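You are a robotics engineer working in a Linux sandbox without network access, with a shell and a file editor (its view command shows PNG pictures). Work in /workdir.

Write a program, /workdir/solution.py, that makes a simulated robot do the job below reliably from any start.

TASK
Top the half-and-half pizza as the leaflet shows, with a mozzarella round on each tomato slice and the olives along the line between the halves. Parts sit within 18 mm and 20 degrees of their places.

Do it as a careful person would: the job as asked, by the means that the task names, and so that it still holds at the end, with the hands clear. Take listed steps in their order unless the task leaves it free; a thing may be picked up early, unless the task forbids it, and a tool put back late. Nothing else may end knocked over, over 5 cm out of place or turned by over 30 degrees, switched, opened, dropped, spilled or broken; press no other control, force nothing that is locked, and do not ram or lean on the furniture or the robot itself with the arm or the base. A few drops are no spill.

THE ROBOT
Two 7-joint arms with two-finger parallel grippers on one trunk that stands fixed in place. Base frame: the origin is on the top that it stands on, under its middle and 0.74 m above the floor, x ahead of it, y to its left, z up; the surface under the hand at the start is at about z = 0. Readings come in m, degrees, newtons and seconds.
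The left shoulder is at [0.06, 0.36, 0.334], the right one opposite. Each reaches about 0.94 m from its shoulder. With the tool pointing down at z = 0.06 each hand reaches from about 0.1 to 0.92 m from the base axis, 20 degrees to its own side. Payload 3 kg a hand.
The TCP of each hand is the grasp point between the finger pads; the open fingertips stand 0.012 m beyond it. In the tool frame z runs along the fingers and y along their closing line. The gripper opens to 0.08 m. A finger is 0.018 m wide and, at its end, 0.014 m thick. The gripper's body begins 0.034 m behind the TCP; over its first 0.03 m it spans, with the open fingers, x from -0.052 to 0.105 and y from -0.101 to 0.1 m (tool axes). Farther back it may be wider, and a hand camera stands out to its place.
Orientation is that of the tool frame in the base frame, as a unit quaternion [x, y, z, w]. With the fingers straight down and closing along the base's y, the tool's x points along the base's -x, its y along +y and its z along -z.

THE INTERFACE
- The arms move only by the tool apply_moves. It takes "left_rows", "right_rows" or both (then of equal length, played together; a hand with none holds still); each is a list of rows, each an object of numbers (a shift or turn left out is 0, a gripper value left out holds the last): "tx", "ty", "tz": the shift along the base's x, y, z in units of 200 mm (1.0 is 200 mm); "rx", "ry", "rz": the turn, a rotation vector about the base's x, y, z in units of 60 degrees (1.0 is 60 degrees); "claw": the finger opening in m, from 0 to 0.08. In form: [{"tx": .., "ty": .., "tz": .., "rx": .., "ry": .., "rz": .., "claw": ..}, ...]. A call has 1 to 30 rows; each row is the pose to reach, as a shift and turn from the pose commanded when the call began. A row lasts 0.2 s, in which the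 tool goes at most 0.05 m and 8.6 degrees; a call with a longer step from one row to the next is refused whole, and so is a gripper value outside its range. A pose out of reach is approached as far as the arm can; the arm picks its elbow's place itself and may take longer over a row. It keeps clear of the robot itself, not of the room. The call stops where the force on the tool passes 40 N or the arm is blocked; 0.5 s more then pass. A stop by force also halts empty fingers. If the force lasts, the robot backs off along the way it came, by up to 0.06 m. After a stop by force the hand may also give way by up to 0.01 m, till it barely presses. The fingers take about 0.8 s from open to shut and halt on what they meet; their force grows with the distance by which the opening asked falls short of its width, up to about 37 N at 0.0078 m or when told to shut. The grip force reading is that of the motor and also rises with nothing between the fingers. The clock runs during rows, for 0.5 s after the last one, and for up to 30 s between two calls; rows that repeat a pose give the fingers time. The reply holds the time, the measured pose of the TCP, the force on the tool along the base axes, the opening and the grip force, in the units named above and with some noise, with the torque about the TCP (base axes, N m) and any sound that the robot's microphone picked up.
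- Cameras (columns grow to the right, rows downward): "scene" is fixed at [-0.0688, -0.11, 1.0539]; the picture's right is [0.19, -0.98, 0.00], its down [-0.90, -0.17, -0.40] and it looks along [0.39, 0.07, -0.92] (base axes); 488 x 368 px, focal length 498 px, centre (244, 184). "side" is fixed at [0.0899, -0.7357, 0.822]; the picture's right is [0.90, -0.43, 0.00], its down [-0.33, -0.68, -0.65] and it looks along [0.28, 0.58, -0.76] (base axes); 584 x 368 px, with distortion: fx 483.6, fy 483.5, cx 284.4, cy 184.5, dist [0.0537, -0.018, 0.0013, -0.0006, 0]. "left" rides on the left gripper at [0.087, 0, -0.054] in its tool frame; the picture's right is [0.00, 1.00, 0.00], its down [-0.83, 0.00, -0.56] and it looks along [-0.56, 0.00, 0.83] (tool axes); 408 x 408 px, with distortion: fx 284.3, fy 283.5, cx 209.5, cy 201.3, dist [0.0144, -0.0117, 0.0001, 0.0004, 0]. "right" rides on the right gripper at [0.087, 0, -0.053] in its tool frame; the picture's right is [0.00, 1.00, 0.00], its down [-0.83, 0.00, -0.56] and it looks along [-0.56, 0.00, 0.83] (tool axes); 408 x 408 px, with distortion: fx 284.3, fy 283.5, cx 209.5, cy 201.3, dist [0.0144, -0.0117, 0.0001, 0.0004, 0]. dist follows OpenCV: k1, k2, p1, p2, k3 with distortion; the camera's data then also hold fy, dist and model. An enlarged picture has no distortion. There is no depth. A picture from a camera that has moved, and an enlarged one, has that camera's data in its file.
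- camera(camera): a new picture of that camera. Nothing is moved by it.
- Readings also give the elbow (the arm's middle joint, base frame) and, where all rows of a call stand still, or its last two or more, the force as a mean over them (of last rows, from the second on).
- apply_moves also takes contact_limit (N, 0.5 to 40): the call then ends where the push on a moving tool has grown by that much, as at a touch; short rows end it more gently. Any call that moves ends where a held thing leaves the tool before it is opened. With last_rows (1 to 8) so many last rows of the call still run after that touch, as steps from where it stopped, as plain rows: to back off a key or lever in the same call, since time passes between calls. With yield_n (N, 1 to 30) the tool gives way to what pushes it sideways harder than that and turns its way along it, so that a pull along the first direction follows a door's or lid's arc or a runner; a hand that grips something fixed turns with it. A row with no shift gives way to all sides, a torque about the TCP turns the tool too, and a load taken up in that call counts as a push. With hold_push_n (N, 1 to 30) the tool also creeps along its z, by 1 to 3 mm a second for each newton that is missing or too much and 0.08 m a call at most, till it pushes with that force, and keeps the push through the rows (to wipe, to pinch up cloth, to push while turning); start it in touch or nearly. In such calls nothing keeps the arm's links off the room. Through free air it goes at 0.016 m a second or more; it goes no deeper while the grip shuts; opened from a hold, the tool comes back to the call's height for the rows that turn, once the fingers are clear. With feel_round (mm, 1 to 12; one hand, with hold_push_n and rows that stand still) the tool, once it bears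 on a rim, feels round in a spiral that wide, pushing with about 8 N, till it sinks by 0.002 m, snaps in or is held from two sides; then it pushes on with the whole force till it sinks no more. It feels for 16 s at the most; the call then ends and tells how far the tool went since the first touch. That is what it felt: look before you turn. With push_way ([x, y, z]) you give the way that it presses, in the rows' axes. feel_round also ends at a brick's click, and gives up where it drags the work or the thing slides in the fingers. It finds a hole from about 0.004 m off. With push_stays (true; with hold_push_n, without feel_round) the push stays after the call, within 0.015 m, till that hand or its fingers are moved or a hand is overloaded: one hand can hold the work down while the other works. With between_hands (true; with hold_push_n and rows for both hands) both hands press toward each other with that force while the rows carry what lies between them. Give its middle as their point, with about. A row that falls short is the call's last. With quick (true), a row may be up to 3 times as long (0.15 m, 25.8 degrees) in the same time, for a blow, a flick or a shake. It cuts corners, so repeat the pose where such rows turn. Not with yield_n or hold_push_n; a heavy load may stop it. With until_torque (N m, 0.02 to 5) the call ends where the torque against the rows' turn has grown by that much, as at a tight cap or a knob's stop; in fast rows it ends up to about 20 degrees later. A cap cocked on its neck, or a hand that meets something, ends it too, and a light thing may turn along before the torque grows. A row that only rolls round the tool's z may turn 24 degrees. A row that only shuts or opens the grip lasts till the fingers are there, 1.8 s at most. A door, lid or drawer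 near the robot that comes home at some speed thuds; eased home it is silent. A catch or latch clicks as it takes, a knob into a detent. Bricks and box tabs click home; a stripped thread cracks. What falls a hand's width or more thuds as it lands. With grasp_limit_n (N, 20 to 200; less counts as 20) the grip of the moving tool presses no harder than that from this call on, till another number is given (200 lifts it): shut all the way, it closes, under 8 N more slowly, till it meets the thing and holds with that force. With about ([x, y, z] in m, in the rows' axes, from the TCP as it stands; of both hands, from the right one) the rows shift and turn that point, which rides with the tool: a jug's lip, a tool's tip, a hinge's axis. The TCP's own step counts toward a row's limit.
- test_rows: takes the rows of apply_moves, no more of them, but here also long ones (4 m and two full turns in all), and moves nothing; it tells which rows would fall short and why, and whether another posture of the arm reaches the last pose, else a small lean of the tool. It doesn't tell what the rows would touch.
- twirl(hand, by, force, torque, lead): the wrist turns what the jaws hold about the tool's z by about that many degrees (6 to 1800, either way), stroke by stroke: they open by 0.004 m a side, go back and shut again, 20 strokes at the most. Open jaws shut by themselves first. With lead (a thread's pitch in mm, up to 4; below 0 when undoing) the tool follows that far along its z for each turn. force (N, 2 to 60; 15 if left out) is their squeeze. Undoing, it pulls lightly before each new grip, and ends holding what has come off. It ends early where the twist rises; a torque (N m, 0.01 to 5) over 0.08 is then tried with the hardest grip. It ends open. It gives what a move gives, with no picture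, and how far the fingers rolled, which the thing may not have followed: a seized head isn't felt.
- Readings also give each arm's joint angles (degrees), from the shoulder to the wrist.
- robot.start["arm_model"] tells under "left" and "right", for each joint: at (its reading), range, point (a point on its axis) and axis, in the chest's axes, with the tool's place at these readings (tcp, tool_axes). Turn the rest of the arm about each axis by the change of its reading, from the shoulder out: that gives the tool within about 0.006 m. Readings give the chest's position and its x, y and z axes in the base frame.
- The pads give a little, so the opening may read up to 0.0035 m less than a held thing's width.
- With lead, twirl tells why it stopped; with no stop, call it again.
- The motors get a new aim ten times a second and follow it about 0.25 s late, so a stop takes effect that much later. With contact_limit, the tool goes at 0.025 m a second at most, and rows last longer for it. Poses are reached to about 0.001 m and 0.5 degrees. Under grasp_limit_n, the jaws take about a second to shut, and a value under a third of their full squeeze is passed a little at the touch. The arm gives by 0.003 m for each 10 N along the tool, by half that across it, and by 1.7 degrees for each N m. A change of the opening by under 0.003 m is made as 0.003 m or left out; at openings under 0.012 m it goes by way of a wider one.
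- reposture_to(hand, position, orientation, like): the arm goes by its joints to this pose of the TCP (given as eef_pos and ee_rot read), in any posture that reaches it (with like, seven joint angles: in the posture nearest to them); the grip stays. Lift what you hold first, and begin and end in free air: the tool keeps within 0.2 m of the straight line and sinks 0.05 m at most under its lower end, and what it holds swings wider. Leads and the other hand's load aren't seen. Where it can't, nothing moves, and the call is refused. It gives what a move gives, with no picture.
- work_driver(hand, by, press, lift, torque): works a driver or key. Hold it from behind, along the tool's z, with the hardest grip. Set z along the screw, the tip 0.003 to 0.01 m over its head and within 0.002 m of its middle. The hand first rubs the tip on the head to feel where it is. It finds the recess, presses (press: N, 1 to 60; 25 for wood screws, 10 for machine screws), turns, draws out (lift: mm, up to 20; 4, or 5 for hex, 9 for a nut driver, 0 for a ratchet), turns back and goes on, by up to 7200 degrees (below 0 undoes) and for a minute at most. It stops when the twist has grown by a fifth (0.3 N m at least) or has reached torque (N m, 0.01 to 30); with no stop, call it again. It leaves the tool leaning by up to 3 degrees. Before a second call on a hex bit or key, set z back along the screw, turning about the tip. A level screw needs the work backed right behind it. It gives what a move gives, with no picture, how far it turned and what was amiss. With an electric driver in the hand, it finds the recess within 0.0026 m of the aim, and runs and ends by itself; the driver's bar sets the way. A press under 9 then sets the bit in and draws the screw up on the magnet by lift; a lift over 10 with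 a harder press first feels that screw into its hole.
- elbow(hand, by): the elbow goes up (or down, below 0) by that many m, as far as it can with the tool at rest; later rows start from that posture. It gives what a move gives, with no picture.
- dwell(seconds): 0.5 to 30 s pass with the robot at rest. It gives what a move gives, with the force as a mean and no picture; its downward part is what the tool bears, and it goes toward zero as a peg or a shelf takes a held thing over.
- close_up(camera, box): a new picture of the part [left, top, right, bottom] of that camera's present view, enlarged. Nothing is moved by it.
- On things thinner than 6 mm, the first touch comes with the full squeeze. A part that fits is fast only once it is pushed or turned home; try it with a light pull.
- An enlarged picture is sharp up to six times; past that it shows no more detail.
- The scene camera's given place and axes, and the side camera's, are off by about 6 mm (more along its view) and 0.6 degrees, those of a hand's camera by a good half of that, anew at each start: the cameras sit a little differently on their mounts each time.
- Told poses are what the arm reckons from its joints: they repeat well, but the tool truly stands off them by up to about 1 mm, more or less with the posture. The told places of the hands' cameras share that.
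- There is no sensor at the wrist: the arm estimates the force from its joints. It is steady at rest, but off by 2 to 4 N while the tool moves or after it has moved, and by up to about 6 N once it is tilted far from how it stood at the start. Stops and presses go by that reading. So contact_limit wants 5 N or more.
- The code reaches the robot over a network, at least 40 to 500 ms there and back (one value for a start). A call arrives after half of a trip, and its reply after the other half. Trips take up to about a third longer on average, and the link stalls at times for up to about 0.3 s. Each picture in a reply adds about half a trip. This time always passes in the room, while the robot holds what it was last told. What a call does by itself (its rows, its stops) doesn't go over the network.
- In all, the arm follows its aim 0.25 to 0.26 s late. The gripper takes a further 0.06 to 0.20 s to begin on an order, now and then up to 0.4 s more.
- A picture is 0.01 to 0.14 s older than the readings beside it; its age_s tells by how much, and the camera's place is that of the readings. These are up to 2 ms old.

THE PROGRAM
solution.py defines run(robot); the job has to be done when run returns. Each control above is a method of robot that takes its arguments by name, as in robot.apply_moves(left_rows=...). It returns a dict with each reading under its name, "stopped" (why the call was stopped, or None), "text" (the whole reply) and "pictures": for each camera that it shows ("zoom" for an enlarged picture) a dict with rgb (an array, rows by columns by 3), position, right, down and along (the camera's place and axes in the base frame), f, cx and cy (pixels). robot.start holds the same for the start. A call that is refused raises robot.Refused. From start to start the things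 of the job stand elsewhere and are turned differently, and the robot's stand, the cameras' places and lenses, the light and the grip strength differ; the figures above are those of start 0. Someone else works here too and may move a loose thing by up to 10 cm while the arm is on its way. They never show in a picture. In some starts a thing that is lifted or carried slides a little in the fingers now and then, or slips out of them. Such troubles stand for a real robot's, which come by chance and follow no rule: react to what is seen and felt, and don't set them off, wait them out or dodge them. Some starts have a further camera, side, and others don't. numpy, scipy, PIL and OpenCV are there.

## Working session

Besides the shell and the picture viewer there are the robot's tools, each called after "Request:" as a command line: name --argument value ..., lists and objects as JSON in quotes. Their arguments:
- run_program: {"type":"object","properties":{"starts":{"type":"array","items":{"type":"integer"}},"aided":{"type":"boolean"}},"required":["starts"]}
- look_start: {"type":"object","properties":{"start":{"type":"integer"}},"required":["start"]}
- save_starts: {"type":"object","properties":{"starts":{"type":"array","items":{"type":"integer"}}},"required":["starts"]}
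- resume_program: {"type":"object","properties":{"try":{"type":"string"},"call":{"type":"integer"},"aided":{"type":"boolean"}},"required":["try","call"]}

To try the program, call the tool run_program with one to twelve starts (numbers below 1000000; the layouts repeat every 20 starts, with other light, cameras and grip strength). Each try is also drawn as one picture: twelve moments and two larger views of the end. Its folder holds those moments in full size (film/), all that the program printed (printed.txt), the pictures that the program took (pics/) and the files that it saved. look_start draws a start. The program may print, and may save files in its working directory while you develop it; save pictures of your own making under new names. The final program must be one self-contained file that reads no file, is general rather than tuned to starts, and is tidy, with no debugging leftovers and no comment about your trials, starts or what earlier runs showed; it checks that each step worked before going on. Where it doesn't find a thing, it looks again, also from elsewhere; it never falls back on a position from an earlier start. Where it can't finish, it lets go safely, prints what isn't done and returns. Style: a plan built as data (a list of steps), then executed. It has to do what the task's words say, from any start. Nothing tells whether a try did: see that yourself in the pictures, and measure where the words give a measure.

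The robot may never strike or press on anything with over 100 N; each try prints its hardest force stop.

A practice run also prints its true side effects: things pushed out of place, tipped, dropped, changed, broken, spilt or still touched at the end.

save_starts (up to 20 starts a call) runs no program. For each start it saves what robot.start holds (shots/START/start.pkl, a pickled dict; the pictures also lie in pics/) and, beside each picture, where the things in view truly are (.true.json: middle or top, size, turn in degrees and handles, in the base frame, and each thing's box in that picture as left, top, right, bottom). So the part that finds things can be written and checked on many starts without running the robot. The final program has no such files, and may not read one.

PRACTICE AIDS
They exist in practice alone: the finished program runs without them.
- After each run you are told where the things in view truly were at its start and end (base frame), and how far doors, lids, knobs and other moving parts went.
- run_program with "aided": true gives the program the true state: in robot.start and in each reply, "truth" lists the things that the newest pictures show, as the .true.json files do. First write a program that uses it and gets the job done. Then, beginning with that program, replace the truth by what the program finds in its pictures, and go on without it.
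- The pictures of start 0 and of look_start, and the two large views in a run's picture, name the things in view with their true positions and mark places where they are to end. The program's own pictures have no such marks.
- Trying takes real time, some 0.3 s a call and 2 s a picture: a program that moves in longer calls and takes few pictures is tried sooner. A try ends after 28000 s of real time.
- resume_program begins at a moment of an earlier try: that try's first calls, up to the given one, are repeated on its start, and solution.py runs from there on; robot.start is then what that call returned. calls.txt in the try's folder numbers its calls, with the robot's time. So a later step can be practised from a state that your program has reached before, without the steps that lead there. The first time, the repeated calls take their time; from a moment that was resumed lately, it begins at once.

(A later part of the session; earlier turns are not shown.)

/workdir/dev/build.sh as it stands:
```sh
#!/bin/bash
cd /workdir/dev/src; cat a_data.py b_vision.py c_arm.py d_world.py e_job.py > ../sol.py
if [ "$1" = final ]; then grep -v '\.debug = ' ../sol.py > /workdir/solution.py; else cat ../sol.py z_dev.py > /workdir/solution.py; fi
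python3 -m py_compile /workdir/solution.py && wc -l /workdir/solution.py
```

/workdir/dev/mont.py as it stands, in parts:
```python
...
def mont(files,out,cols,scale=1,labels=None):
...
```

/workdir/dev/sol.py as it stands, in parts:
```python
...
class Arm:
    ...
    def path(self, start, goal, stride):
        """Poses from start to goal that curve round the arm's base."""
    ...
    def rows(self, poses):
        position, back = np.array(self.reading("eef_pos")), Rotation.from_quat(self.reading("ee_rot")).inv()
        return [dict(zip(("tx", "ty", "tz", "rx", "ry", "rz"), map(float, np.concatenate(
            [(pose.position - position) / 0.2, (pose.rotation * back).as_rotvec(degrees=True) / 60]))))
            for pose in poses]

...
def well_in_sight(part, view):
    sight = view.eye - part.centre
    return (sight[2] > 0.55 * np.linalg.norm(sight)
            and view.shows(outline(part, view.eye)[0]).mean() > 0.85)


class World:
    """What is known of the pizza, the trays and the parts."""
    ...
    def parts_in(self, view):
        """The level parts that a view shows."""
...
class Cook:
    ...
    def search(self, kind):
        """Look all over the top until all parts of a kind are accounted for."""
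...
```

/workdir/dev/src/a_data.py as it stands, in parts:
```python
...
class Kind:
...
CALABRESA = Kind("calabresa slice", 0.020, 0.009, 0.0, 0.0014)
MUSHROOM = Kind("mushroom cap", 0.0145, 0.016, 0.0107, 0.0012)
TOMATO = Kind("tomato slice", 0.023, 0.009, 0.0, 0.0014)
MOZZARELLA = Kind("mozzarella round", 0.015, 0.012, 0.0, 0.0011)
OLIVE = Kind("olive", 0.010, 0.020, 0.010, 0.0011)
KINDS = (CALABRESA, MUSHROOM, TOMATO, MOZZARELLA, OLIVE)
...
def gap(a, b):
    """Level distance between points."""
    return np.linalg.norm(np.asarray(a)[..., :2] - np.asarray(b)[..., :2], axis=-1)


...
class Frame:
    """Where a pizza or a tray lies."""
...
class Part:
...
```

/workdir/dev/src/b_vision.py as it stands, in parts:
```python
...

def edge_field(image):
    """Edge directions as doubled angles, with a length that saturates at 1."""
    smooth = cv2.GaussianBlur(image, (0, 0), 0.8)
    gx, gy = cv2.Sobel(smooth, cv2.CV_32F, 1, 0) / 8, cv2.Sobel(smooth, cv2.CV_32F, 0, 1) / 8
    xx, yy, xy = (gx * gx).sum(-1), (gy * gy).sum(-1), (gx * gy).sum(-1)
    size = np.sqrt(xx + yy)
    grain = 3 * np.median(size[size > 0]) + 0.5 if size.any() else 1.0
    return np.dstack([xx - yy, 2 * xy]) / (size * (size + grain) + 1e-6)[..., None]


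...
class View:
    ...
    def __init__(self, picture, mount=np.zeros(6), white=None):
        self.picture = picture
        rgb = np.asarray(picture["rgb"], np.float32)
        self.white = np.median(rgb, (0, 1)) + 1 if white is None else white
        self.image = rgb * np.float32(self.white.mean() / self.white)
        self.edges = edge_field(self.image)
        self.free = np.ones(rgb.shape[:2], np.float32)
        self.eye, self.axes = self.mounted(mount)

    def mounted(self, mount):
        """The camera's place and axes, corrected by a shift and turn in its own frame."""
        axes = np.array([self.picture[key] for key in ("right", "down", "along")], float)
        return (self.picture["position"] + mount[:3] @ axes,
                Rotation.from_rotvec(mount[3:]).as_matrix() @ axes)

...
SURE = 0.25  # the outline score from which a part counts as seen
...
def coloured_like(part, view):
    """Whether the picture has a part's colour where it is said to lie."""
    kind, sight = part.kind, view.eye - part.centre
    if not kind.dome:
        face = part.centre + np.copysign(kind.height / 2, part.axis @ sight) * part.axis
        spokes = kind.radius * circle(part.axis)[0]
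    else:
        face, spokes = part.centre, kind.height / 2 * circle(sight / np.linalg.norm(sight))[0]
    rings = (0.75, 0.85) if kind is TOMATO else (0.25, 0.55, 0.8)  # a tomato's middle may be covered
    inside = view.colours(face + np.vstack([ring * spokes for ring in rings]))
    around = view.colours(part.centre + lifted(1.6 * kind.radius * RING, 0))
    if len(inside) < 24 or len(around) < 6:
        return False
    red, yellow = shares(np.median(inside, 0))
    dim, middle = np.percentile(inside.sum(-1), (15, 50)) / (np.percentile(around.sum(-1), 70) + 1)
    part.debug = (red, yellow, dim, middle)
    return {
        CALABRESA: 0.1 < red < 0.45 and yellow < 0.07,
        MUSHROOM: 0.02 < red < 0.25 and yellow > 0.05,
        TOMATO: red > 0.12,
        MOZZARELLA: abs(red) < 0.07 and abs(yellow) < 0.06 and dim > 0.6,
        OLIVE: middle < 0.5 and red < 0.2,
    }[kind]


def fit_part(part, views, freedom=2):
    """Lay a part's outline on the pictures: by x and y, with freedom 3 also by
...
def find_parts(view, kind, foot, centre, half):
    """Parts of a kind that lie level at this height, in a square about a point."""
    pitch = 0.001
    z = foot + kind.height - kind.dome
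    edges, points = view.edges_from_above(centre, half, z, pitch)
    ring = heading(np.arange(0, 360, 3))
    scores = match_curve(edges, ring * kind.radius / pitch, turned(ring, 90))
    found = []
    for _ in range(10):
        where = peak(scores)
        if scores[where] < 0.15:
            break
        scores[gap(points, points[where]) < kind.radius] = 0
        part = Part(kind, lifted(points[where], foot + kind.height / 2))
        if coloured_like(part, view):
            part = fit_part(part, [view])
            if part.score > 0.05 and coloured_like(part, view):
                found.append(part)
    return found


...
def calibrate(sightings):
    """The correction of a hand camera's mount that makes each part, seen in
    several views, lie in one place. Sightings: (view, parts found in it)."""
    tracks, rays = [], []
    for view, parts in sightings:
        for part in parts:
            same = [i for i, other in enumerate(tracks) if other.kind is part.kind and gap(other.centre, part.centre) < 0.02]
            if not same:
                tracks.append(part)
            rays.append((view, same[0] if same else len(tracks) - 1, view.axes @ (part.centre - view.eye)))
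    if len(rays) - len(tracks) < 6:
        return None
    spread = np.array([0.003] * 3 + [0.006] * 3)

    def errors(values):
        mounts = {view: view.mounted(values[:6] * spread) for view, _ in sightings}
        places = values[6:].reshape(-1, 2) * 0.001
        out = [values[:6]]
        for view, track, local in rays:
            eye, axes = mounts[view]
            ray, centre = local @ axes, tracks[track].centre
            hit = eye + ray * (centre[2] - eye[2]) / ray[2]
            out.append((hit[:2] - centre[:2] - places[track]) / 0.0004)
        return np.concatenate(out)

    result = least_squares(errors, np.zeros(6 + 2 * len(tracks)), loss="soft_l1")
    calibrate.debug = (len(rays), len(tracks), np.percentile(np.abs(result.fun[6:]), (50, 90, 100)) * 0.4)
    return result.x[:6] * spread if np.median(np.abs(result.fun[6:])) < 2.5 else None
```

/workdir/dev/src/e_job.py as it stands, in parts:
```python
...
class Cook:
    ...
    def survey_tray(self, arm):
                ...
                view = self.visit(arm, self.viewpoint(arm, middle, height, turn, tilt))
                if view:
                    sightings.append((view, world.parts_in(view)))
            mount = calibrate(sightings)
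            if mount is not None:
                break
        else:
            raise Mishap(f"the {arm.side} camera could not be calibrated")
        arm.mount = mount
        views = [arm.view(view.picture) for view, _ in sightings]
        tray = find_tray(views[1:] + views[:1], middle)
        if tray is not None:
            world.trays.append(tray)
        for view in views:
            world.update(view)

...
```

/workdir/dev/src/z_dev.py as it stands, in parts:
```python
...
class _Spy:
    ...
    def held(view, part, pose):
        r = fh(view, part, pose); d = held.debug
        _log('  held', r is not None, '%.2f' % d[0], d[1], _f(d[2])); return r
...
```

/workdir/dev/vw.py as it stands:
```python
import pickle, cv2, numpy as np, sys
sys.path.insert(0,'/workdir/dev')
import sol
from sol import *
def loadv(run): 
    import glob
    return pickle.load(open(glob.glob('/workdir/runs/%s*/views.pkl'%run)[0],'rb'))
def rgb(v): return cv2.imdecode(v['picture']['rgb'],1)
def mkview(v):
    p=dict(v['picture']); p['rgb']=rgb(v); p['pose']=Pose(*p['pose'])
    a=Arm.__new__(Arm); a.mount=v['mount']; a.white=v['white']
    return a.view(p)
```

```bash
cd /workdir/dev; cat > summ.py <<'E'
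import sys,glob,re,numpy as np
for d in sorted(sum([glob.glob('/workdir/runs/%s*'%a) for a in sys.argv[1:]],[])):
    try: L=open(d+'/log.txt').read().split('\n')
    except Exception: print(d,'no log'); continue
    print('==',d.split('/')[-1],L[-2])
    step=''; held=[]; forces=[]; errs=[]; sc=[]; pz=[]; laid=[]; tilts=[]; clear=[]
    for l in L:
        if l.startswith('STEP'): step=l[5:9]+' '+l.split(', ')[1].split()[0]
        if re.search('MISHAP|STOP|SEARCH|LOOKAT|->|UNREACH|NOTE|ELBOW|Trace|Error|STRAY',l): print('  ',step,l.strip()[:150])
        if l.startswith('  held'):
            p=l.split(); held.append(float(p[2]))
            if p[1]!='True' or max(abs(float(x)) for x in re.findall(r'-?\d+\.\d',l.split('[')[1]))>3: print('  ',step,l.strip())
        if l.startswith('  force'): forces.append(float(l.split()[1]))
        if l.startswith('  grip'): tilts.append(int(l.split()[7])); clear.append(float(l.split()[9]))
        if l.startswith('  sight'):
            sc.append(float(l.split(']')[1].split()[0]))
            m=re.search(r'err\[(\S+) (\S+)',l)
            if m: errs.append(np.hypot(float(m[1]),float(m[2])))
        if l.startswith('  laid'):
            m=re.search(r'pz \[(\S+) (\S+)\] (\S+)',l)
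            if m: pz.append((np.hypot(float(m[1]),float(m[2])),float(m[3])))
        if l.startswith('FINAL'):
            o=np.array(re.findall(r'\[(-?\d+) (-?\d+)\](\d\.\d+)',l),float); fin='final n %d maxoff %.0f minscore %.2f %s'%(len(o),np.hypot(o[:,0],o[:,1]).max(),o[:,2].min(),l.split('loose')[1]) if len(o) else l
            print('  ',fin)
    if held: print('   held>=%.2f force %.2f..%.2f sight>=%.2f err<=%.1f tilt<=%d clear>=%.1f'%(min(held),min(forces),max(forces),min(sc),max(errs or [0]),max(tilts),min(clear)), 'pz off<=%.1f contrast>=%.2f'%(max(p[0] for p in pz),min(p[1] for p in pz)) if pz else '')
E
python3 summ.py 018; ls ../runs/018_start1/film
```

```text
== 018_start1 END calls 565 cpu 53
   mush 35 MISHAP call 187 the mushroom cap is not where it was
   mush 35 LOOKAT [399 258 12] 187
   mush 35 -> True 191
   mush 35 MISHAP call 196 the mushroom cap is not where it was
   mush 35 LOOKAT [400 260 12] 196
   mush 35 -> True 199
   mush 35 held True 0.64 True [4.4 -0.0 -2.2]
   mush 90 held True 0.63 True [6.4 0.5 -4.4]
   mush 145 MISHAP call 250 the mushroom cap is not where it was
   mush 145 LOOKAT [261 282 12] 250
   mush 145 -> True 255
   mush 145 held True 0.66 True [4.8 0.3 -5.3]
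   toma -30 held True 0.51 True [-3.7 -0.6 2.5]
   toma -70 held True 0.52 True [-3.6 1.1 2.4]
   oliv 0 held True 0.58 True [-7.6 1.0 4.5]
   oliv 0 held False 0.53 False [-2.8 1.1 2.4]
   oliv 180 LOOKAT [362 97] 557
   oliv 180 -> True 563
   final n 18 maxoff 8 minscore 0.34  cala0 mush0 toma0 mozz0 oliv0 all 18
   held>=0.39 force 0.00..1.75 sight>=0.28 err<=4.6 tilt<=35 clear>=4.7 pz off<=5.9 contrast>=0.36
== 018_start2 END calls 538 cpu 51
   cala 30 held False 0.32 True [-4.6 -0.3 1.9]
   cala 150 held True 0.54 True [-5.1 -1.0 2.8]
   mush 35 held True 0.48 True [-4.3 0.3 4.4]
   toma -70 MISHAP call 264 the tomato slice is not where it was
   toma -70 LOOKAT [397 -366 8] 264
   toma -70 -> True 267
   toma -70 held True 0.55 True [-5.1 0.7 2.1]
   oliv 0 held True 0.64 True [-6.3 0.8 4.0]
   oliv 0 held False 0.50 False [-4.4 0.4 2.2]
   oliv 180 held True 0.58 True [-6.1 0.2 3.9]
   oliv 180 LOOKAT [412 97] 524
   oliv 180 -> True 530
   oliv 180 LOOKAT [476 9] 530
   oliv 180 -> True 536
   final n 18 maxoff 3 minscore 0.38  cala0 mush0 toma0 mozz0 oliv0 all 18
   held>=0.32 force 0.00..2.65 sight>=0.29 err<=2.0 tilt<=35 clear>=4.2 pz off<=3.0 contrast>=0.41
== 018_start3 END calls 498 cpu 46
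   cala 150 held True 0.60 True [-3.7 1.0 1.8]
   mush 90 held True 0.56 True [-3.1 -1.0 2.0]
   oliv 0 held False 0.64 False [-4.3 -0.4 2.8]
   oliv 0 held False 0.40 False [-0.5 -0.7 0.4]
   oliv 180 held True 0.78 True [-3.3 0.3 1.9]
   oliv 180 LOOKAT [461 258] 493
   oliv 180 -> True 497
   final n 18 maxoff 3 minscore 0.41  cala0 mush0 toma0 mozz0 oliv0 all 18
   held>=0.39 force 0.10..2.30 sight>=0.50 err<=3.4 tilt<=25 clear>=4.2 pz off<=2.7 contrast>=0.29
== 018_start4 END calls 494 cpu 47
   cala 30 held True 0.51 True [-3.8 0.1 1.7]
   cala 70 held True 0.63 True [-4.9 -0.0 2.2]
   mush 145 held True 0.70 True [5.5 0.7 -1.4]
   toma -30 held True 0.59 True [-4.0 1.9 1.8]
   toma -70 held True 0.52 True [-3.9 1.0 2.0]
   oliv 0 held False 0.60 False [-2.8 -0.7 2.3]
   oliv 0 held False 0.39 False [-2.4 0.3 2.4]
   oliv 180 held True 0.65 True [-3.9 0.1 5.1]
   oliv 180 LOOKAT [462 256] 489
   oliv 180 -> True 493
   final n 18 maxoff 5 minscore 0.43  cala0 mush0 toma0 mozz0 oliv0 all 19
   held>=0.39 force 0.20..1.90 sight>=0.35 err<=2.8 tilt<=25 clear>=4.8 pz off<=4.7 contrast>=0.39
00_0s.png
01_30s.png
02_52s.png
03_94s.png
04_132s.png
05_190s.png
06_239s.png
07_329s.png
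08_453s.png
09_588s.png
10_654s.png
11_728s.png
```

View /workdir/runs/018_start1/film.png

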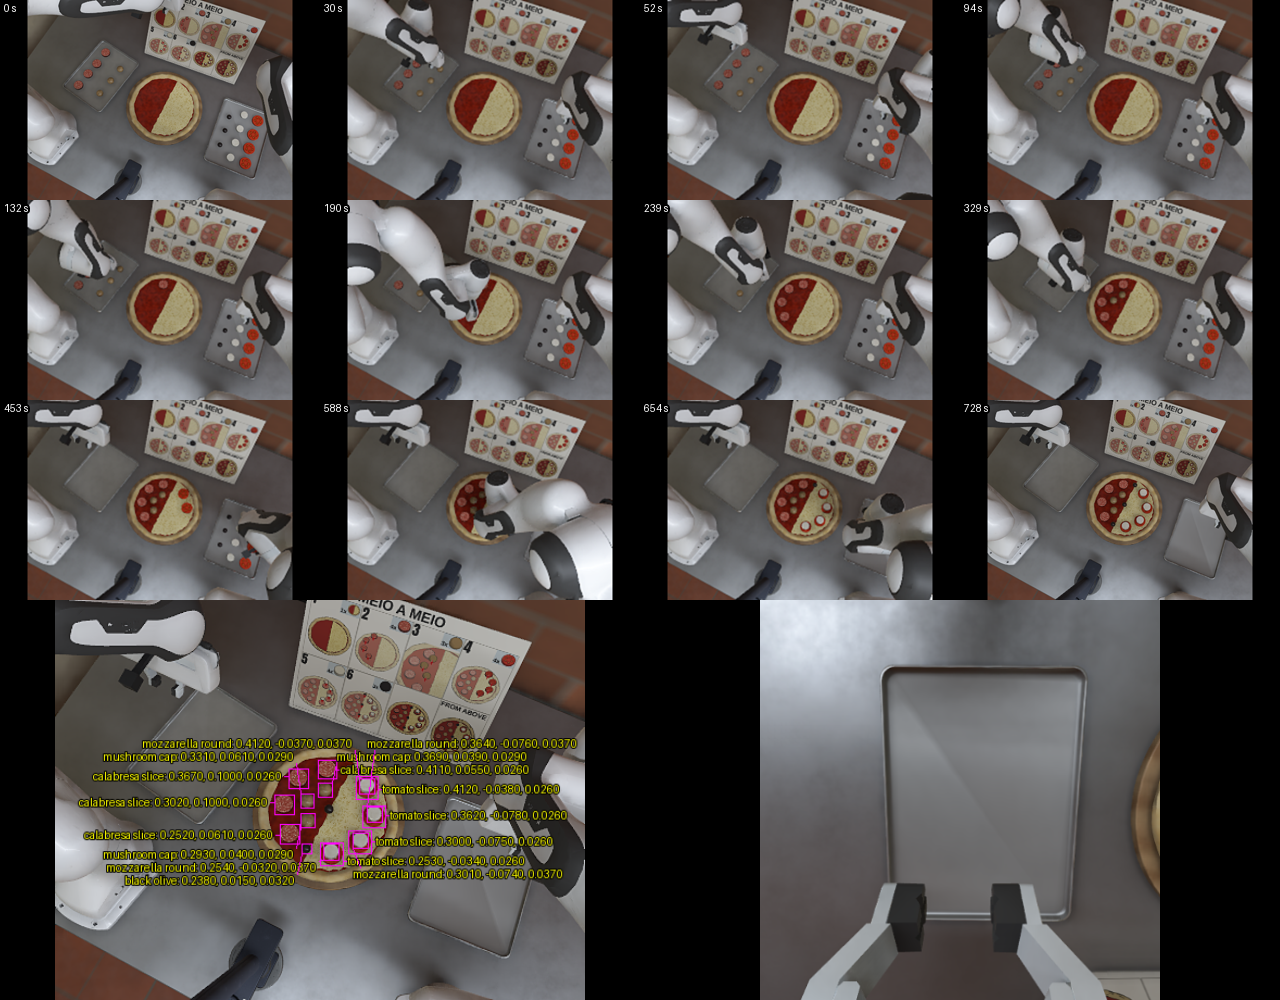

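```bash
cd /workdir/dev; grep -E 'calib|^pizza|FINAL' ../runs/018_start1/log.txt | cut -c1-330; grep -E '^pizza' ../runs/018_start[234]/log.txt | cut -c1-62; grep -A12 'mushroom cap at 49 mm, 35' ../runs/018_start1/log.txt | cut -c1-130 | head -24;  python3 -c "
from vw import *; from mont import mont
V=loadv('018_start1')
ids=[i for i,v in enumerate(V) if v['call'] in (187,196,250)]
V2=loadv('018_start2'); j=[i for i,v in enumerate(V2) if v['call']==264]
print(ids,j)
mont([rgb(V[i]) for i in ids]+[rgb(V2[i]) for i in j],'/tmp/m.png',4,0.9)
for i in ids:
    v=V[i]; view=mkview(v)
    for t in v['truth']:
        if 'mush' in t['name']:
            p=Part(MUSHROOM,np.array(t['centre']))
            if well_in_sight(p,view):
                q=fit_part(p,[view]); print(i,np.round((q.centre-p.centre)*1e3,1),round(q.score,2),coloured_like(q,view),np.round(q.debug,2))
"
```

```text
calib left [0.9 -3.6 -13.5] [-0.29 -0.29 -0.46] (33, 8, array([0.17609824, 0.88983548, 1.74783504])) trays [('[339.9 325.9]', np.float64(-9.0))] parts 7
calib right [3.6 -2.5 -2.6] [-0.11 0.36 -0.05] (53, 11, array([0.1368333 , 0.41155682, 2.68031141])) trays [('[339.9 325.9]', np.float64(-9.0)), ('[349.0 -318.2]', np.float64(4.3))] parts 18
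pizza [332.7 10.8] -1.5 placed - - - - - - - - - - - - - - - - - - loose cala4 mush3 toma4 mozz4 oliv3 all 18
pizza [329.5 10.0] -0.4 placed [-0 -2]0.72 - [3 2]0.75 [3 3]0.74 [-2 1]0.68 [0 2]0.64 [2 2]0.64 [1 -1]0.64 [0 0]0.73 [2 3]0.69 [3 2]0.63 [1 -1]0.81 [2 1]0.84 [3 3]0.86 [4 3]0.83 [2 0]0.45 [3 2]0.45 [6 5]0.41 loose cala0 mush0 toma0 mozz0 oliv0 all 17
FINAL pizza [329.5 10.0] -0.4 placed [3 -3]0.72 [7 2]0.74 [5 3]0.70 [3 3]0.74 [-2 1]0.68 [2 0]0.48 [4 -0]0.34 [1 -1]0.64 [0 0]0.73 [2 3]0.69 [3 2]0.63 [1 -1]0.81 [2 1]0.84 [3 3]0.86 [4 3]0.83 [6 -3]0.40 [4 -1]0.44 [6 5]0.41 loose cala0 mush0 toma0 mozz0 oliv0 all 18
../runs/018_start2/log.txt:pizza [379.9 9.4] -0.6 placed - - -
../runs/018_start2/log.txt:pizza [379.2 10.4] -0.7 placed [0 -
../runs/018_start3/log.txt:pizza [380.1 211.5] -0.5 placed - -
../runs/018_start3/log.txt:pizza [379.9 211.5] -0.2 placed - -
../runs/018_start4/log.txt:pizza [378.6 210.4] -0.4 placed - -
../runs/018_start4/log.txt:pizza [380.7 210.7] -0.7 placed - -
STEP mushroom cap at 49 mm, 35 degrees call 180 t 232
  grip left r 0.355 turn -25 tilt 0 clear 6.4 tests 25
  sight [399.1 258.8 12.0] 0.28 err[1.1 -1.2 0.0] tilt 0
  MISHAP call 187 the mushroom cap is not where it was
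  LOOKAT [399 258 12] 187
  -> True 191
STEP mushroom cap at 49 mm, 35 degrees call 191 t 245
  grip left r 0.355 turn 0 tilt 0 clear 6.7 tests 28
  MISHAP call 196 the mushroom cap is not where it was
  LOOKAT [400 260 12] 196
  -> True 199
STEP mushroom cap at 49 mm, 35 degrees call 199 t 251
  grip left r 0.354 turn 0 tilt 0 clear 6.7 tests 31
  sight [401.5 258.4 12.0] 0.33 err[3.5 -1.6 0.0] tilt 0
  sight [402.3 258.3 12.0] 0.28 err[4.3 -1.7 0.0] tilt 0
  force 1.30 width 28.1 z 17.9
  force 1.35 width 28.1 z 63.6
  held True 0.64 True [4.4 -0.0 -2.2]
  laid turn 35 [('[-1.5 0.4 0.0]', 0.41, 'err[3.0 -0.8 1.0] tilt 0')] pz [4.1 -1.5] 0.56
STEP mushroom cap at 49 mm, 90 degrees call 219 t 276
  grip left r 0.287 turn 0 tilt 15 clear 6.7 tests 34
  sight [334.9 268.6 12.0] 0.44 err[2.9 -1.4 0.0] tilt 0
  sight [334.8 268.5 12.0] 0.42 err[2.8 -1.5 0.0] tilt 0
  force 1.00 width 28.3 z 19.7
[30, 32, 42] [46]
30 [-0.1 -1.4  0. ] 0.26 True [0.05 0.08 0.47 0.54]
30 [ 1.1 -0.5  0. ] 0.29 True [0.09 0.13 0.58 0.66]
32 [-0.1  0.6  0. ] 0.35 True [0.05 0.08 0.73 0.81]
32 [ 3.  -1.6  0. ] 0.33 True [0.06 0.09 0.91 0.99]
```

View /tmp/m.png

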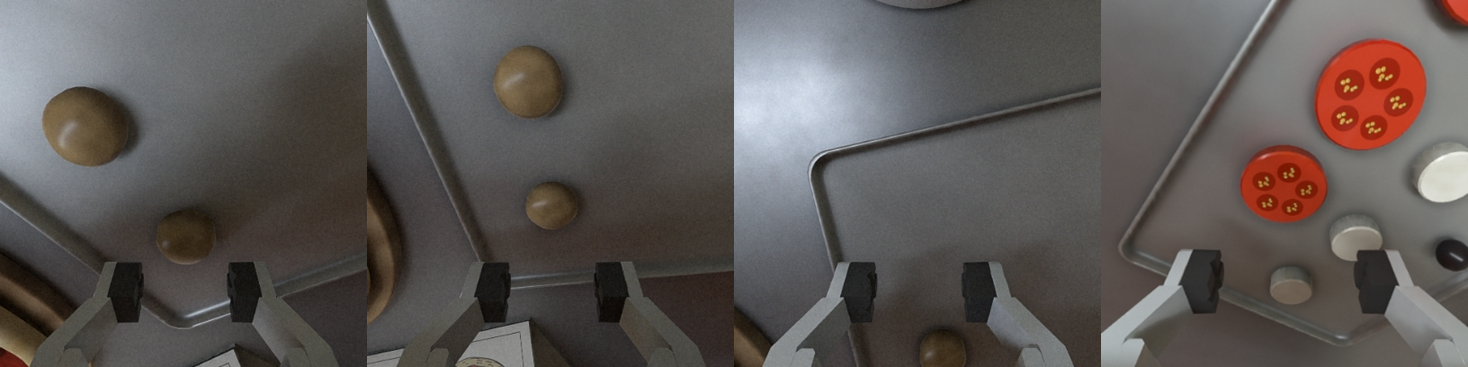

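```bash
cd /workdir/dev; cat > t2.py <<'E'
from vw import *
V=loadv(sys.argv[1]); side=sys.argv[2]
vs=[v for v in V if v['side']==side and v['tag']=='visit' and not v['mount'].any()]
w=World(Frame(*vs[0]['pizza']))
S=[]
for v in vs:
    view=mkview(v); ps=w.parts_in(view); S.append((view,ps))
    out=[]
    for p in ps:
        c=[t for t in v['truth'] if p.kind.name in t['name']]
        t=min(c,key=lambda t:gap(t['centre'],p.centre)) if c else None
        q=fit_part(p,[view],3)
        out.append('%s(%.0f,%.0f)%.2f dz%.1f'%(p.kind.name[:2],*((p.centre-t['centre'])[:2]*1e3 if t else (99,99)),p.score,(q.centre[2]-p.centre[2])*1e3))
    print(np.round(v['picture']['pose'][0],2),round(v['picture']['pose'][1]),' '.join(out))
m=calibrate(S); print(np.round(m[:3]*1e3,1),np.round(m[3:]*57.3,2),calibrate.debug)
E
python3 t2.py 018_start1 left; grep calib ../runs/018_*/log.txt | cut -c13-95
```

```text
[0.36 0.37 0.22] 2 ca(11,-2)0.72 dz1.0 ca(8,-2)0.68 dz5.7 ca(6,-1)0.65 dz7.5 ca(5,-2)0.63 dz-6.6 mu(10,1)0.62 dz-5.9 mu(8,2)0.57 dz0.2 mu(6,2)0.53 dz0.0
[0.36 0.33 0.2 ] -7 ca(10,-4)0.68 dz0.8 ca(7,-4)0.66 dz2.9 ca(5,-3)0.63 dz-2.7 mu(9,-1)0.57 dz-0.1 ca(4,-3)0.56 dz-11.0 mu(5,-0)0.51 dz-0.7 mu(7,-0)0.51 dz0.0
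[0.36 0.33 0.12] 63 ca(7,-0)0.60 dz3.1 ca(4,0)0.56 dz4.5 mu(10,6)0.54 dz-0.1 ca(2,3)0.52 dz-9.8 mu(3,6)0.47 dz-4.5 mu(7,7)0.47 dz2.3 ca(12,-2)0.45 dz0.2
[0.36 0.32 0.08] -7 ca(7,-5)0.55 dz-9.9 ca(3,-4)0.54 dz2.0 mu(11,1)0.49 dz0.3 mu(7,2)0.41 dz6.5 to(-13,716)0.31 dz-5.9
[0.36 0.33 0.12] -76 mu(5,-3)0.67 dz0.0 ca(3,-7)0.64 dz-8.0 mu(2,-3)0.63 dz-5.2 ca(7,-7)0.56 dz3.0 ca(0,-6)0.55 dz-0.6 mu(-1,-3)0.46 dz-5.2 ca(-5,-5)0.41 dz5.9
[  0.9  -3.6 -13.5] [-0.29 -0.29 -0.46] (33, 8, array([0.17609824, 0.88983548, 1.74783504]))
start1/log.txt:calib left [0.9 -3.6 -13.5] [-0.29 -0.29 -0.46] (33, 8, array([0.176
start1/log.txt:calib right [3.6 -2.5 -2.6] [-0.11 0.36 -0.05] (53, 11, array([0.136
start2/log.txt:calib left [-0.9 -0.5 -0.4] [0.13 -0.11 0.33] (33, 8, array([0.15648
start2/log.txt:calib right [0.3 3.3 -0.8] [-0.21 0.01 -0.11] (52, 11, array([0.0888
start3/log.txt:calib left [3.7 1.4 0.5] [0.11 0.06 0.22] (34, 8, array([0.15468839,
start3/log.txt:calib right [1.1 2.2 8.1] [-0.08 -0.03 -0.05] (52, 12, array([0.1566
start4/log.txt:calib left [2.1 -1.5 6.8] [-0.61 0.29 0.06] (32, 10, array([0.248565
start4/log.txt:calib right [1.1 2.5 1.7] [0.25 0.30 -0.11] (50, 12, array([0.133344
```

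```bash
cd /workdir/dev; cat > t3.py <<'E'
from vw import *
V=loadv(sys.argv[1]); side=sys.argv[2]
vs=[v for v in V if v['side']==side and v['tag'] in('visit','sight','lay')][:34]
m0=[v['mount'] for v in V if v['side']==side][-1]
items=[]
for v in vs:
    v=dict(v,mount=m0); view=mkview(v)
    for t in v['truth']:
        for k in (CALABRESA,TOMATO,MOZZARELLA,MUSHROOM):
            if k.name in t['name']:
                c=np.array(t['centre']); foot=0.004 if c[2]<0.02 else (0.0215 if c[2]<0.033 else 0.0305); c[2]=foot+k.height/2
                p=Part(k,c)
                if well_in_sight(p,view):
                    best=max((fit_part(Part(k,c+[a,b,0]),[view]) for a in(-.003,0,.003) for b in (-.002,.002)),key=lambda q:q.score)
                    if best.score>0.25 and gap(best.centre,c)<0.008: items.append((view,c,view.axes@(best.centre-view.eye),k,v['tag']))
def err(x,its,f=True):
    out=[]
    for view,c,loc,k,_ in its:
        eye,ax=view.mounted(x[:6]); l=loc*[1+x[6]*f,1+x[6]*f,1]; ray=l@ax; out.append((eye+ray*(c[2]-eye[2])/ray[2]-c)[:2]*1e3)
    return np.array(out)
flat=[i for i in items if not i[3].dome]
print('mine',np.round(m0[:3]*1e3,1),np.round(m0[3:]*57.3,2),'rms',err(np.r_[m0,0],flat).std(0).round(2),len(flat))
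for f in (False,True):
    r=least_squares(lambda x:err(x,flat,f).ravel(),np.r_[m0,0],x_scale=1e-3,loss='soft_l1')
    print('true',np.round(r.x[:3]*1e3,1),np.round(r.x[3:6]*57.3,2),'f',round(r.x[6],4),'rms',err(r.x,flat,f).std(0).round(2))
mu=[i for i in items if i[3] is MUSHROOM]
if mu:
  e=err(r.x,mu); 
  print([(int(np.degrees(np.arcsin((i[0].eye-i[1])[2]/np.linalg.norm(i[0].eye-i[1])))), round(float(-d@(i[0].eye-i[1])[:2]/gap(i[0].eye,i[1])),1)) for i,d in zip(mu,e)][::2])
E
python3 t3.py 018_start1 left; python3 t3.py 018_start4 left;  python3 t3.py 018_start3 right; python3 t3.py 018_start3 left
```

```text
mine [  0.9  -3.6 -13.5] [-0.29 -0.29 -0.46] rms [1.13 0.9 ] 42
true [  0.8  -5.3 -10.8] [-0.26 -0.25  0.03] f 0.0 rms [0.53 0.5 ]
true [  0.7  -5.4 -12.8] [-0.25 -0.29  0.04] f -0.0116 rms [0.5 0.5]
[(72, -0.7), (64, -0.9), (75, -0.8), (70, -1.1), (68, 1.1), (61, -0.8), (55, -1.7), (56, -0.5), (50, -1.4), (43, -1.9), (86, -0.0), (75, -1.1), (69, 0.2), (74, -0.7), (50, 1.4), (44, -1.2), (85, 0.0), (84, 1.0)]
mine [ 2.1 -1.5  6.8] [-0.61  0.29  0.06] rms [0.47 0.72] 47
true [ 2.  -0.3  7.1] [-0.58  0.21 -0.25] f 0.0 rms [0.56 0.56]
true [ 2.  -0.4  6.4] [-0.55  0.18 -0.25] f -0.0048 rms [0.56 0.56]
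[(81, 0.1), (65, -0.3), (74, -0.6), (71, 1.4), (65, -1.3), (58, -1.0), (55, -0.3), (60, -1.3), (50, 0.1), (49, -0.1), (48, -0.9), (40, -0.5), (60, -0.7), (62, 0.7)]
mine [1.1 2.2 8.1] [-0.08 -0.03 -0.05] rms [0.34 0.41] 75
true [1.4 1.6 7.4] [-0.07  0.06 -0.07] f 0.0 rms [0.37 0.44]
true [1.5 1.6 8. ] [-0.07  0.07 -0.07] f 0.0036 rms [0.37 0.43]
[(36, 1.1)]
mine [3.7 1.4 0.5] [0.11 0.06 0.22] rms [0.51 0.49] 46
true [3.  2.2 0.6] [-0.15  0.04  0.18] f 0.0 rms [0.57 0.54]
true [ 2.9  2.  -1.8] [-0.09  0.    0.18] f -0.0141 rms [0.55 0.52]
[(73, -2.1), (65, -1.9), (74, -0.7), (69, -1.1), (69, 0.2), (60, 0.0), (55, -1.5), (76, 0.3), (72, 0.4), (51, 0.4), (51, 1.0), (44, 0.3), (69, 1.2), (65, 5.4)]
```

```bash
cd /workdir/dev/src; python3 - <<'E'
def sub(f, a, b):
    s=open(f).read(); assert s.count(a)==1, (f,a,s.count(a)); open(f,'w').write(s.replace(a,b))
sub('b_vision.py','''def edge_field(image):
    """Edge directions as doubled angles, with a length that saturates at 1."""
    smooth = cv2.GaussianBlur(image, (0, 0), 0.8)''','''def edge_field(image, blur=0.8):
    """Edge directions as doubled angles, with a length that saturates at 1."""
    smooth = cv2.GaussianBlur(image, (0, 0), blur)''')
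sub('b_vision.py','''        self.edges = edge_field(self.image)
        self.free = np.ones(rgb.shape[:2], np.float32)
        self.eye, self.axes = self.mounted(mount)
''','''        self.free = np.ones(rgb.shape[:2], np.float32)
        self.eye, self.axes = self.mounted(mount)
        self.edges = edge_field(self.image, max(0.8, EDGE_WIDTH * picture["f"] / self.eye[2]))
''')
sub('b_vision.py','''def edge_field(image, blur''','''EDGE_WIDTH = 0.0005  # how far an edge may lie from where it is looked for


def edge_field(image, blur''')
sub('b_vision.py','spread = np.array([0.003] * 3 + [0.006] * 3)','spread = np.array([0.003, 0.003, 0.007] + [0.005] * 3)')
E
cd ..; ./build.sh; cat > t4.py <<'E'
from vw import *
items=[]
for run in ('018_start2','018_start3','018_start4'):
    V=loadv(run)
    for v in [v for v in V if v['mount'].any() and v['side']=='left'][10:]:
        view=mkview(v)
        for t in v['truth']:
            if 'mush' in t['name']:
                c=np.array(t['centre']); p=Part(MUSHROOM,c)
                if well_in_sight(p,view): items.append((view,c))
items=items[::2]; print(len(items))
for r,d in ((14.5,10.7),(14.5,10),(14.5,11.5),(14.2,10.7),(14.2,11.5),(13.9,10.7),(13.9,11.5),(14.2,12.2)):
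    k=Kind('m',r/1e3,0.016,d/1e3,0); sc=[];e=[]
    for view,c in items:
        q=fit_part(fit_part(Part(k,c),[view]),[view]); sc.append(q.score); s=(view.eye-c)[:2]; e.append((q.centre-c)[:2]@s/np.linalg.norm(s)*1e3)
    print(r,d,np.percentile(sc,(0,10,50)).round(2),'bias',np.mean(e).round(2),np.std(e).round(2))
E
python3 t4.py
```

```text
1213 /workdir/solution.py
23
14.5 10.7 [0.38 0.46 0.57] bias -0.13 1.0
14.5 10 [0.39 0.46 0.56] bias 0.19 1.25
14.5 11.5 [0.39 0.46 0.59] bias -0.31 1.06
14.2 10.7 [0.39 0.43 0.53] bias -0.44 1.0
14.2 11.5 [0.37 0.42 0.53] bias -0.79 1.01
13.9 10.7 [0.36 0.4  0.51] bias -0.97 0.96
13.9 11.5 [0.34 0.4  0.51] bias -1.17 1.05
14.2 12.2 [0.35 0.41 0.53] bias -0.93 0.96
```

```bash
cd /workdir/dev; sed -i 's/0.0145, 0.016, 0.0107/0.0145, 0.016, 0.011/' src/a_data.py; ./build.sh; cat > t5.py <<'E'
from vw import *
for run,side in (('018_start1','left'),('018_start4','left'),('018_start3','right'),('018_start3','left')):
    V=loadv(run)
    vs=[v for v in V if v['side']==side and v['tag']=='visit' and not v['mount'].any()]
    w=World(Frame(*vs[0]['pizza'])); m=np.zeros(6)
    for it in range(3):
        views=[mkview(dict(v,mount=m)) for v in vs]
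        m=calibrate([(v,w.parts_in(v)) for v in views]); print(run,side,np.round(m[:3]*1e3,1),np.round(m[3:]*57.3,2),calibrate.debug[:2],calibrate.debug[2].round(2))
E
python3 t5.py
```

```text
1213 /workdir/solution.py
018_start1 left [  0.8  -3.9 -13.8] [-0.25 -0.33 -0.39] (33, 8) [0.19 1.2  2.35]
018_start1 left [  1.4  -4.3 -10.1] [-0.25 -0.11 -0.17] (33, 7) [0.15 0.41 0.85]
018_start1 left [  1.2  -4.1 -10.4] [-0.31 -0.16 -0.12] (33, 7) [0.11 0.3  0.92]
018_start4 left [ 2.1 -1.6  7.3] [-0.6   0.3   0.04] (32, 10) [0.27 0.95 1.97]
018_start4 left [ 1.3 -1.1  6.6] [-0.6   0.11  0.35] (33, 7) [0.22 0.93 3.8 ]
018_start4 left [ 1.2 -0.8  6.3] [-0.68  0.11  0.37] (33, 7) [0.21 0.76 3.77]
018_start3 right [1.1 2.2 8.3] [-0.09 -0.04 -0.05] (52, 12) [0.16 0.47 0.98]
018_start3 right [1.  2.  8.2] [-0.06 -0.04 -0.1 ] (52, 12) [0.13 0.35 1.28]
018_start3 right [1.  2.1 8.2] [-0.08 -0.04 -0.11] (52, 12) [0.14 0.37 1.26]
018_start3 left [3.8 1.2 0.5] [0.15 0.06 0.22] (34, 8) [0.16 0.57 4.81]
018_start3 left [3.6 1.3 1.1] [0.1  0.06 0.27] (34, 8) [0.15 0.64 3.44]
018_start3 left [3.7 1.5 1. ] [0.06 0.06 0.35] (34, 8) [0.14 0.65 3.46]
```

```bash
cd /workdir/dev; cat > ev.py <<'E'
# recall / false positives / colour features on recorded views
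from vw import *
import glob, os
from multiprocessing import Pool
def truth_parts(v, V):
    T=[]
    for t in v['truth'] or []:
        for k in KINDS:
            if k.name in t['name']: T.append(Part(k,np.array(t['centre'])))
    return T
def one(run):
    V=loadv(run); rows=[]; fps=[]
    for i,v in enumerate(V):
        if not v['mount'].any() or v['tag'] in ('holds',) or (v['tag']=='lay' and V[min(i+1,len(V)-1)]['tag']=='lay'): continue
        if run=='018_start1' and v['side']=='left': v=dict(v,mount=np.r_[1.2e-3,-4.1e-3,-10.4e-3,np.radians([-.31,-.16,-.12])])
        view=mkview(v); w=World(Frame(*v['pizza'])); w.trays=[Frame(*t) for t in v['trays']]
        K={k.name:k for k in KINDS}; w.parts=[Part(K[n],c,misses=m) for n,c,m in v['parts']]
        T=truth_parts(v,V)
        nxt=V[min(i+1,len(V)-1)]['parts']
        T+=[Part(OLIVE,c) for n,c,m in nxt if n=='olive' and not any(gap(c,t.centre)<0.01 for t in T)]
        seen=w.parts_in(view)
        for t in T:
            if well_in_sight(t,view):
                m=[p for p in seen if p.kind is t.kind and gap(p.centre,t.centre)<0.005]
                q=m[0] if m else max((fit_part(Part(t.kind,t.centre+[a,b,0]),[view]) for a in(-.0015,.0015) for b in (-.0015,.0015)),key=lambda q:q.score)
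                q.debug=(np.nan,)*4; col=coloured_like(q,view)
                rows.append((run,i,t.kind.name,bool(m),q.score,col,q.debug,t.centre,gap(q.centre,t.centre)))
        fps+=[(run,i,p.kind.name,p.score,p.debug,p.centre) for p in seen if not any(p.kind is t.kind and gap(p.centre,t.centre)<0.005 for t in T)]
    return rows,fps
if __name__=='__main__':
    runs=sorted(os.path.basename(d) for a in sys.argv[1:] for d in glob.glob('/workdir/runs/%s*'%a))
    cv2.setNumThreads(1)
    R=Pool(2).map(one,runs); rows=sum((r[0] for r in R),[]); fps=sum((r[1] for r in R),[])
    pickle.dump((rows,fps),open('/tmp/ev.pkl','wb'))
    for k in KINDS:
      for on in (False,True):
        r=[x for x in rows if x[2]==k.name and (x[7][2]>0.02)==on]
        if not r: continue
        d=np.array([x[6] for x in r])
        print(k.name[:4],'pizza' if on else 'tray ',len(r),'missed',sum(not x[3] for x in r),'(colour %d, score %d)'%(sum(not x[5] for x in r),sum(x[4]<=SURE for x in r)),'score',np.percentile([x[4] for x in r],(0,2,50)).round(2),'feat',' '.join('%.2f..%.2f'%tuple(np.nanpercentile(d[:,j],(0.5,99.5))) for j in range(d.shape[1])))
    print('false',len(fps))
    for f in sorted(fps,key=lambda f:-f[3])[:14]: print(f[0][-7:],f[1],f[2][:4],round(f[3],2),np.round(f[4],2),np.round(f[5]*1e3))
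E
time python3 ev.py 018
```

```text
cala tray  56 missed 0 (colour 0, score 0) score [0.51 0.51 0.74] feat 0.20..0.25 0.02..0.05 0.48..0.81 0.60..0.92
cala pizza 74 missed 2 (colour 2, score 0) score [0.45 0.47 0.63] feat 0.06..0.26 -0.02..0.06 0.50..1.77 0.59..2.05
mush tray  54 missed 0 (colour 0, score 0) score [0.25 0.33 0.53] feat 0.05..0.08 0.08..0.12 0.46..0.97 0.53..1.04
mush pizza 55 missed 2 (colour 0, score 0) score [0.32 0.37 0.58] feat 0.05..0.08 0.07..0.12 0.64..2.22 0.72..2.40
toma tray  58 missed 1 (colour 0, score 0) score [0.64 0.67 0.79] feat 0.25..0.52 0.02..0.12 0.37..0.73 0.43..0.79
toma pizza 75 missed 4 (colour 0, score 0) score [0.26 0.28 0.63] feat 0.17..0.50 0.00..0.12 0.24..0.51 0.44..0.71
mozz tray  79 missed 0 (colour 0, score 0) score [0.64 0.69 0.85] feat -0.02..0.03 0.01..0.05 0.86..1.69 0.89..1.74
mozz pizza 47 missed 0 (colour 0, score 0) score [0.49 0.58 0.77] feat -0.02..0.02 -0.01..0.04 1.11..1.59 1.15..1.67
oliv tray  60 missed 1 (colour 0, score 0) score [0.6  0.62 0.79] feat 0.02..0.07 -0.01..0.05 0.12..0.31 0.16..0.35
oliv pizza 30 missed 2 (colour 0, score 2) score [0.23 0.23 0.41] feat 0.04..0.09 -0.01..0.08 0.11..0.34 0.17..0.44
false 11
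_start1 85 oliv 0.76 [0.05 0.01 0.27 0.33] [ 349. -256.   14.]
_start1 81 oliv 0.74 [ 0.05 -0.01  0.28  0.33] [ 409. -250.   14.]
_start3 80 oliv 0.74 [0.05 0.02 0.25 0.31] [253. -47.  14.]
_start3 76 oliv 0.73 [0.05 0.01 0.21 0.27] [311. -30.  14.]
_start2 77 oliv 0.7 [0.03 0.   0.28 0.34] [ 436. -260.   14.]
_start2 81 oliv 0.68 [0.04 0.01 0.28 0.34] [ 375. -257.   14.]
_start4 79 oliv 0.64 [0.06 0.03 0.23 0.3 ] [242. -38.  14.]
_start4 75 oliv 0.61 [0.04 0.03 0.24 0.3 ] [302. -28.  14.]
_start2 90 oliv 0.5 [0.06 0.02 0.24 0.26] [478.  10.  32.]
_start4 86 toma 0.46 [0.19 0.02 0.37 0.6 ] [302. 168.  26.]
_start2 87 oliv 0.4 [0.06 0.02 0.18 0.22] [380.  11.  32.]
real	0m56.237s
user	1m47.848s
sys	0m0.794s
```

```bash
cd /workdir/dev/src; python3 - <<'E'
def sub(f, a, b):
    s=open(f).read(); assert s.count(a)==1, (f,a,s.count(a)); open(f,'w').write(s.replace(a,b))
sub('b_vision.py','''    smooth = cv2.GaussianBlur(image, (0, 0), blur)''','''    smooth = 20 * np.sqrt(cv2.GaussianBlur(image, (0, 0), blur) + 5)''')
sub('b_vision.py','''    dim, middle = np.percentile(inside.sum(-1), (15, 50)) / (np.percentile(around.sum(-1), 70) + 1)
    part.debug = (red, yellow, dim, middle)
    return {
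        CALABRESA: 0.1 < red < 0.45 and yellow < 0.07,''','''    dim, middle = np.percentile(inside.sum(-1), (15, 50))
    ground = np.percentile(around.sum(-1), 70)
    part.debug = (red, yellow, dim / ground, middle / max(ground, view.brightness))
    return {
        CALABRESA: 0.04 < red < 0.4 and yellow < min(red / 2, 0.08),''')
sub('b_vision.py','''abs(yellow) < 0.06 and dim > 0.6,
        OLIVE: middle < 0.5 and red < 0.2,''','''abs(yellow) < 0.065 and dim > 0.6 * ground,
        OLIVE: middle < 0.5 * max(ground, view.brightness) and red < 0.17,''')
sub('b_vision.py','''        self.free = np.ones(rgb''','''        self.brightness = np.percentile(self.image[::4, ::4].sum(-1), 65)
        self.free = np.ones(rgb''')
sub('b_vision.py','for _ in range(10):\n        where','for _ in range(14):\n        where')
E
cd ..; ./build.sh; python3 ev.py 018 | grep -v 'oliv 0\.[67]'
```

```text
1215 /workdir/solution.py
cala tray  56 missed 0 (colour 0, score 0) score [0.55 0.56 0.74] feat 0.20..0.25 0.02..0.04 0.47..0.81 0.54..0.89
cala pizza 74 missed 0 (colour 0, score 0) score [0.49 0.51 0.7 ] feat 0.05..0.26 -0.02..0.06 0.52..1.79 0.53..1.37
mush tray  54 missed 0 (colour 0, score 0) score [0.39 0.39 0.56] feat 0.05..0.08 0.08..0.12 0.46..0.98 0.47..0.96
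mush pizza 55 missed 0 (colour 0, score 0) score [0.4  0.41 0.66] feat 0.05..0.08 0.07..0.12 0.64..2.23 0.51..1.05
toma tray  58 missed 1 (colour 0, score 0) score [0.69 0.71 0.81] feat 0.25..0.52 0.02..0.12 0.37..0.72 0.41..0.79
toma pizza 75 missed 2 (colour 0, score 0) score [0.28 0.28 0.65] feat 0.17..0.50 0.01..0.12 0.24..0.51 0.43..0.71
mozz tray  79 missed 0 (colour 0, score 0) score [0.64 0.7  0.84] feat -0.02..0.03 0.01..0.05 0.87..1.69 0.72..1.69
mozz pizza 47 missed 0 (colour 0, score 0) score [0.49 0.56 0.75] feat -0.02..0.01 -0.01..0.04 1.12..1.59 0.93..1.43
oliv tray  60 missed 0 (colour 0, score 0) score [0.63 0.67 0.81] feat 0.02..0.07 -0.01..0.05 0.12..0.31 0.16..0.29
oliv pizza 30 missed 1 (colour 0, score 0) score [0.28 0.3  0.48] feat 0.04..0.09 -0.00..0.08 0.11..0.35 0.17..0.25
false 11
_start1 85 oliv 0.81 [0.06 0.   0.28 0.23] [ 349. -256.   14.]
_start2 90 oliv 0.57 [0.06 0.02 0.24 0.26] [478.  10.  32.]
_start2 87 oliv 0.44 [0.06 0.02 0.18 0.19] [380.  11.  32.]
_start3 68 oliv 0.26 [0.02 0.03 0.17 0.28] [191. -74.  14.]
```

```bash
cd /workdir/dev/src; python3 - <<'E'
def sub(f, a, b):
    s=open(f).read(); assert s.count(a)==1, (f,a,s.count(a)); open(f,'w').write(s.replace(a,b))
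sub('e_job.py','''        arm.mount = mount
        views = [arm.view(view.picture) for view, _ in sightings]
''','''        arm.mount = mount
        views = [arm.view(view.picture) for view, _ in sightings]
        refined = calibrate([(view, world.parts_in(view)) for view in views])
        arm.mount = mount if refined is None else refined
        views = [arm.view(view.picture) for view in views]
''')
E
cd ..; ./build.sh
```

```text
1218 /workdir/solution.py
```

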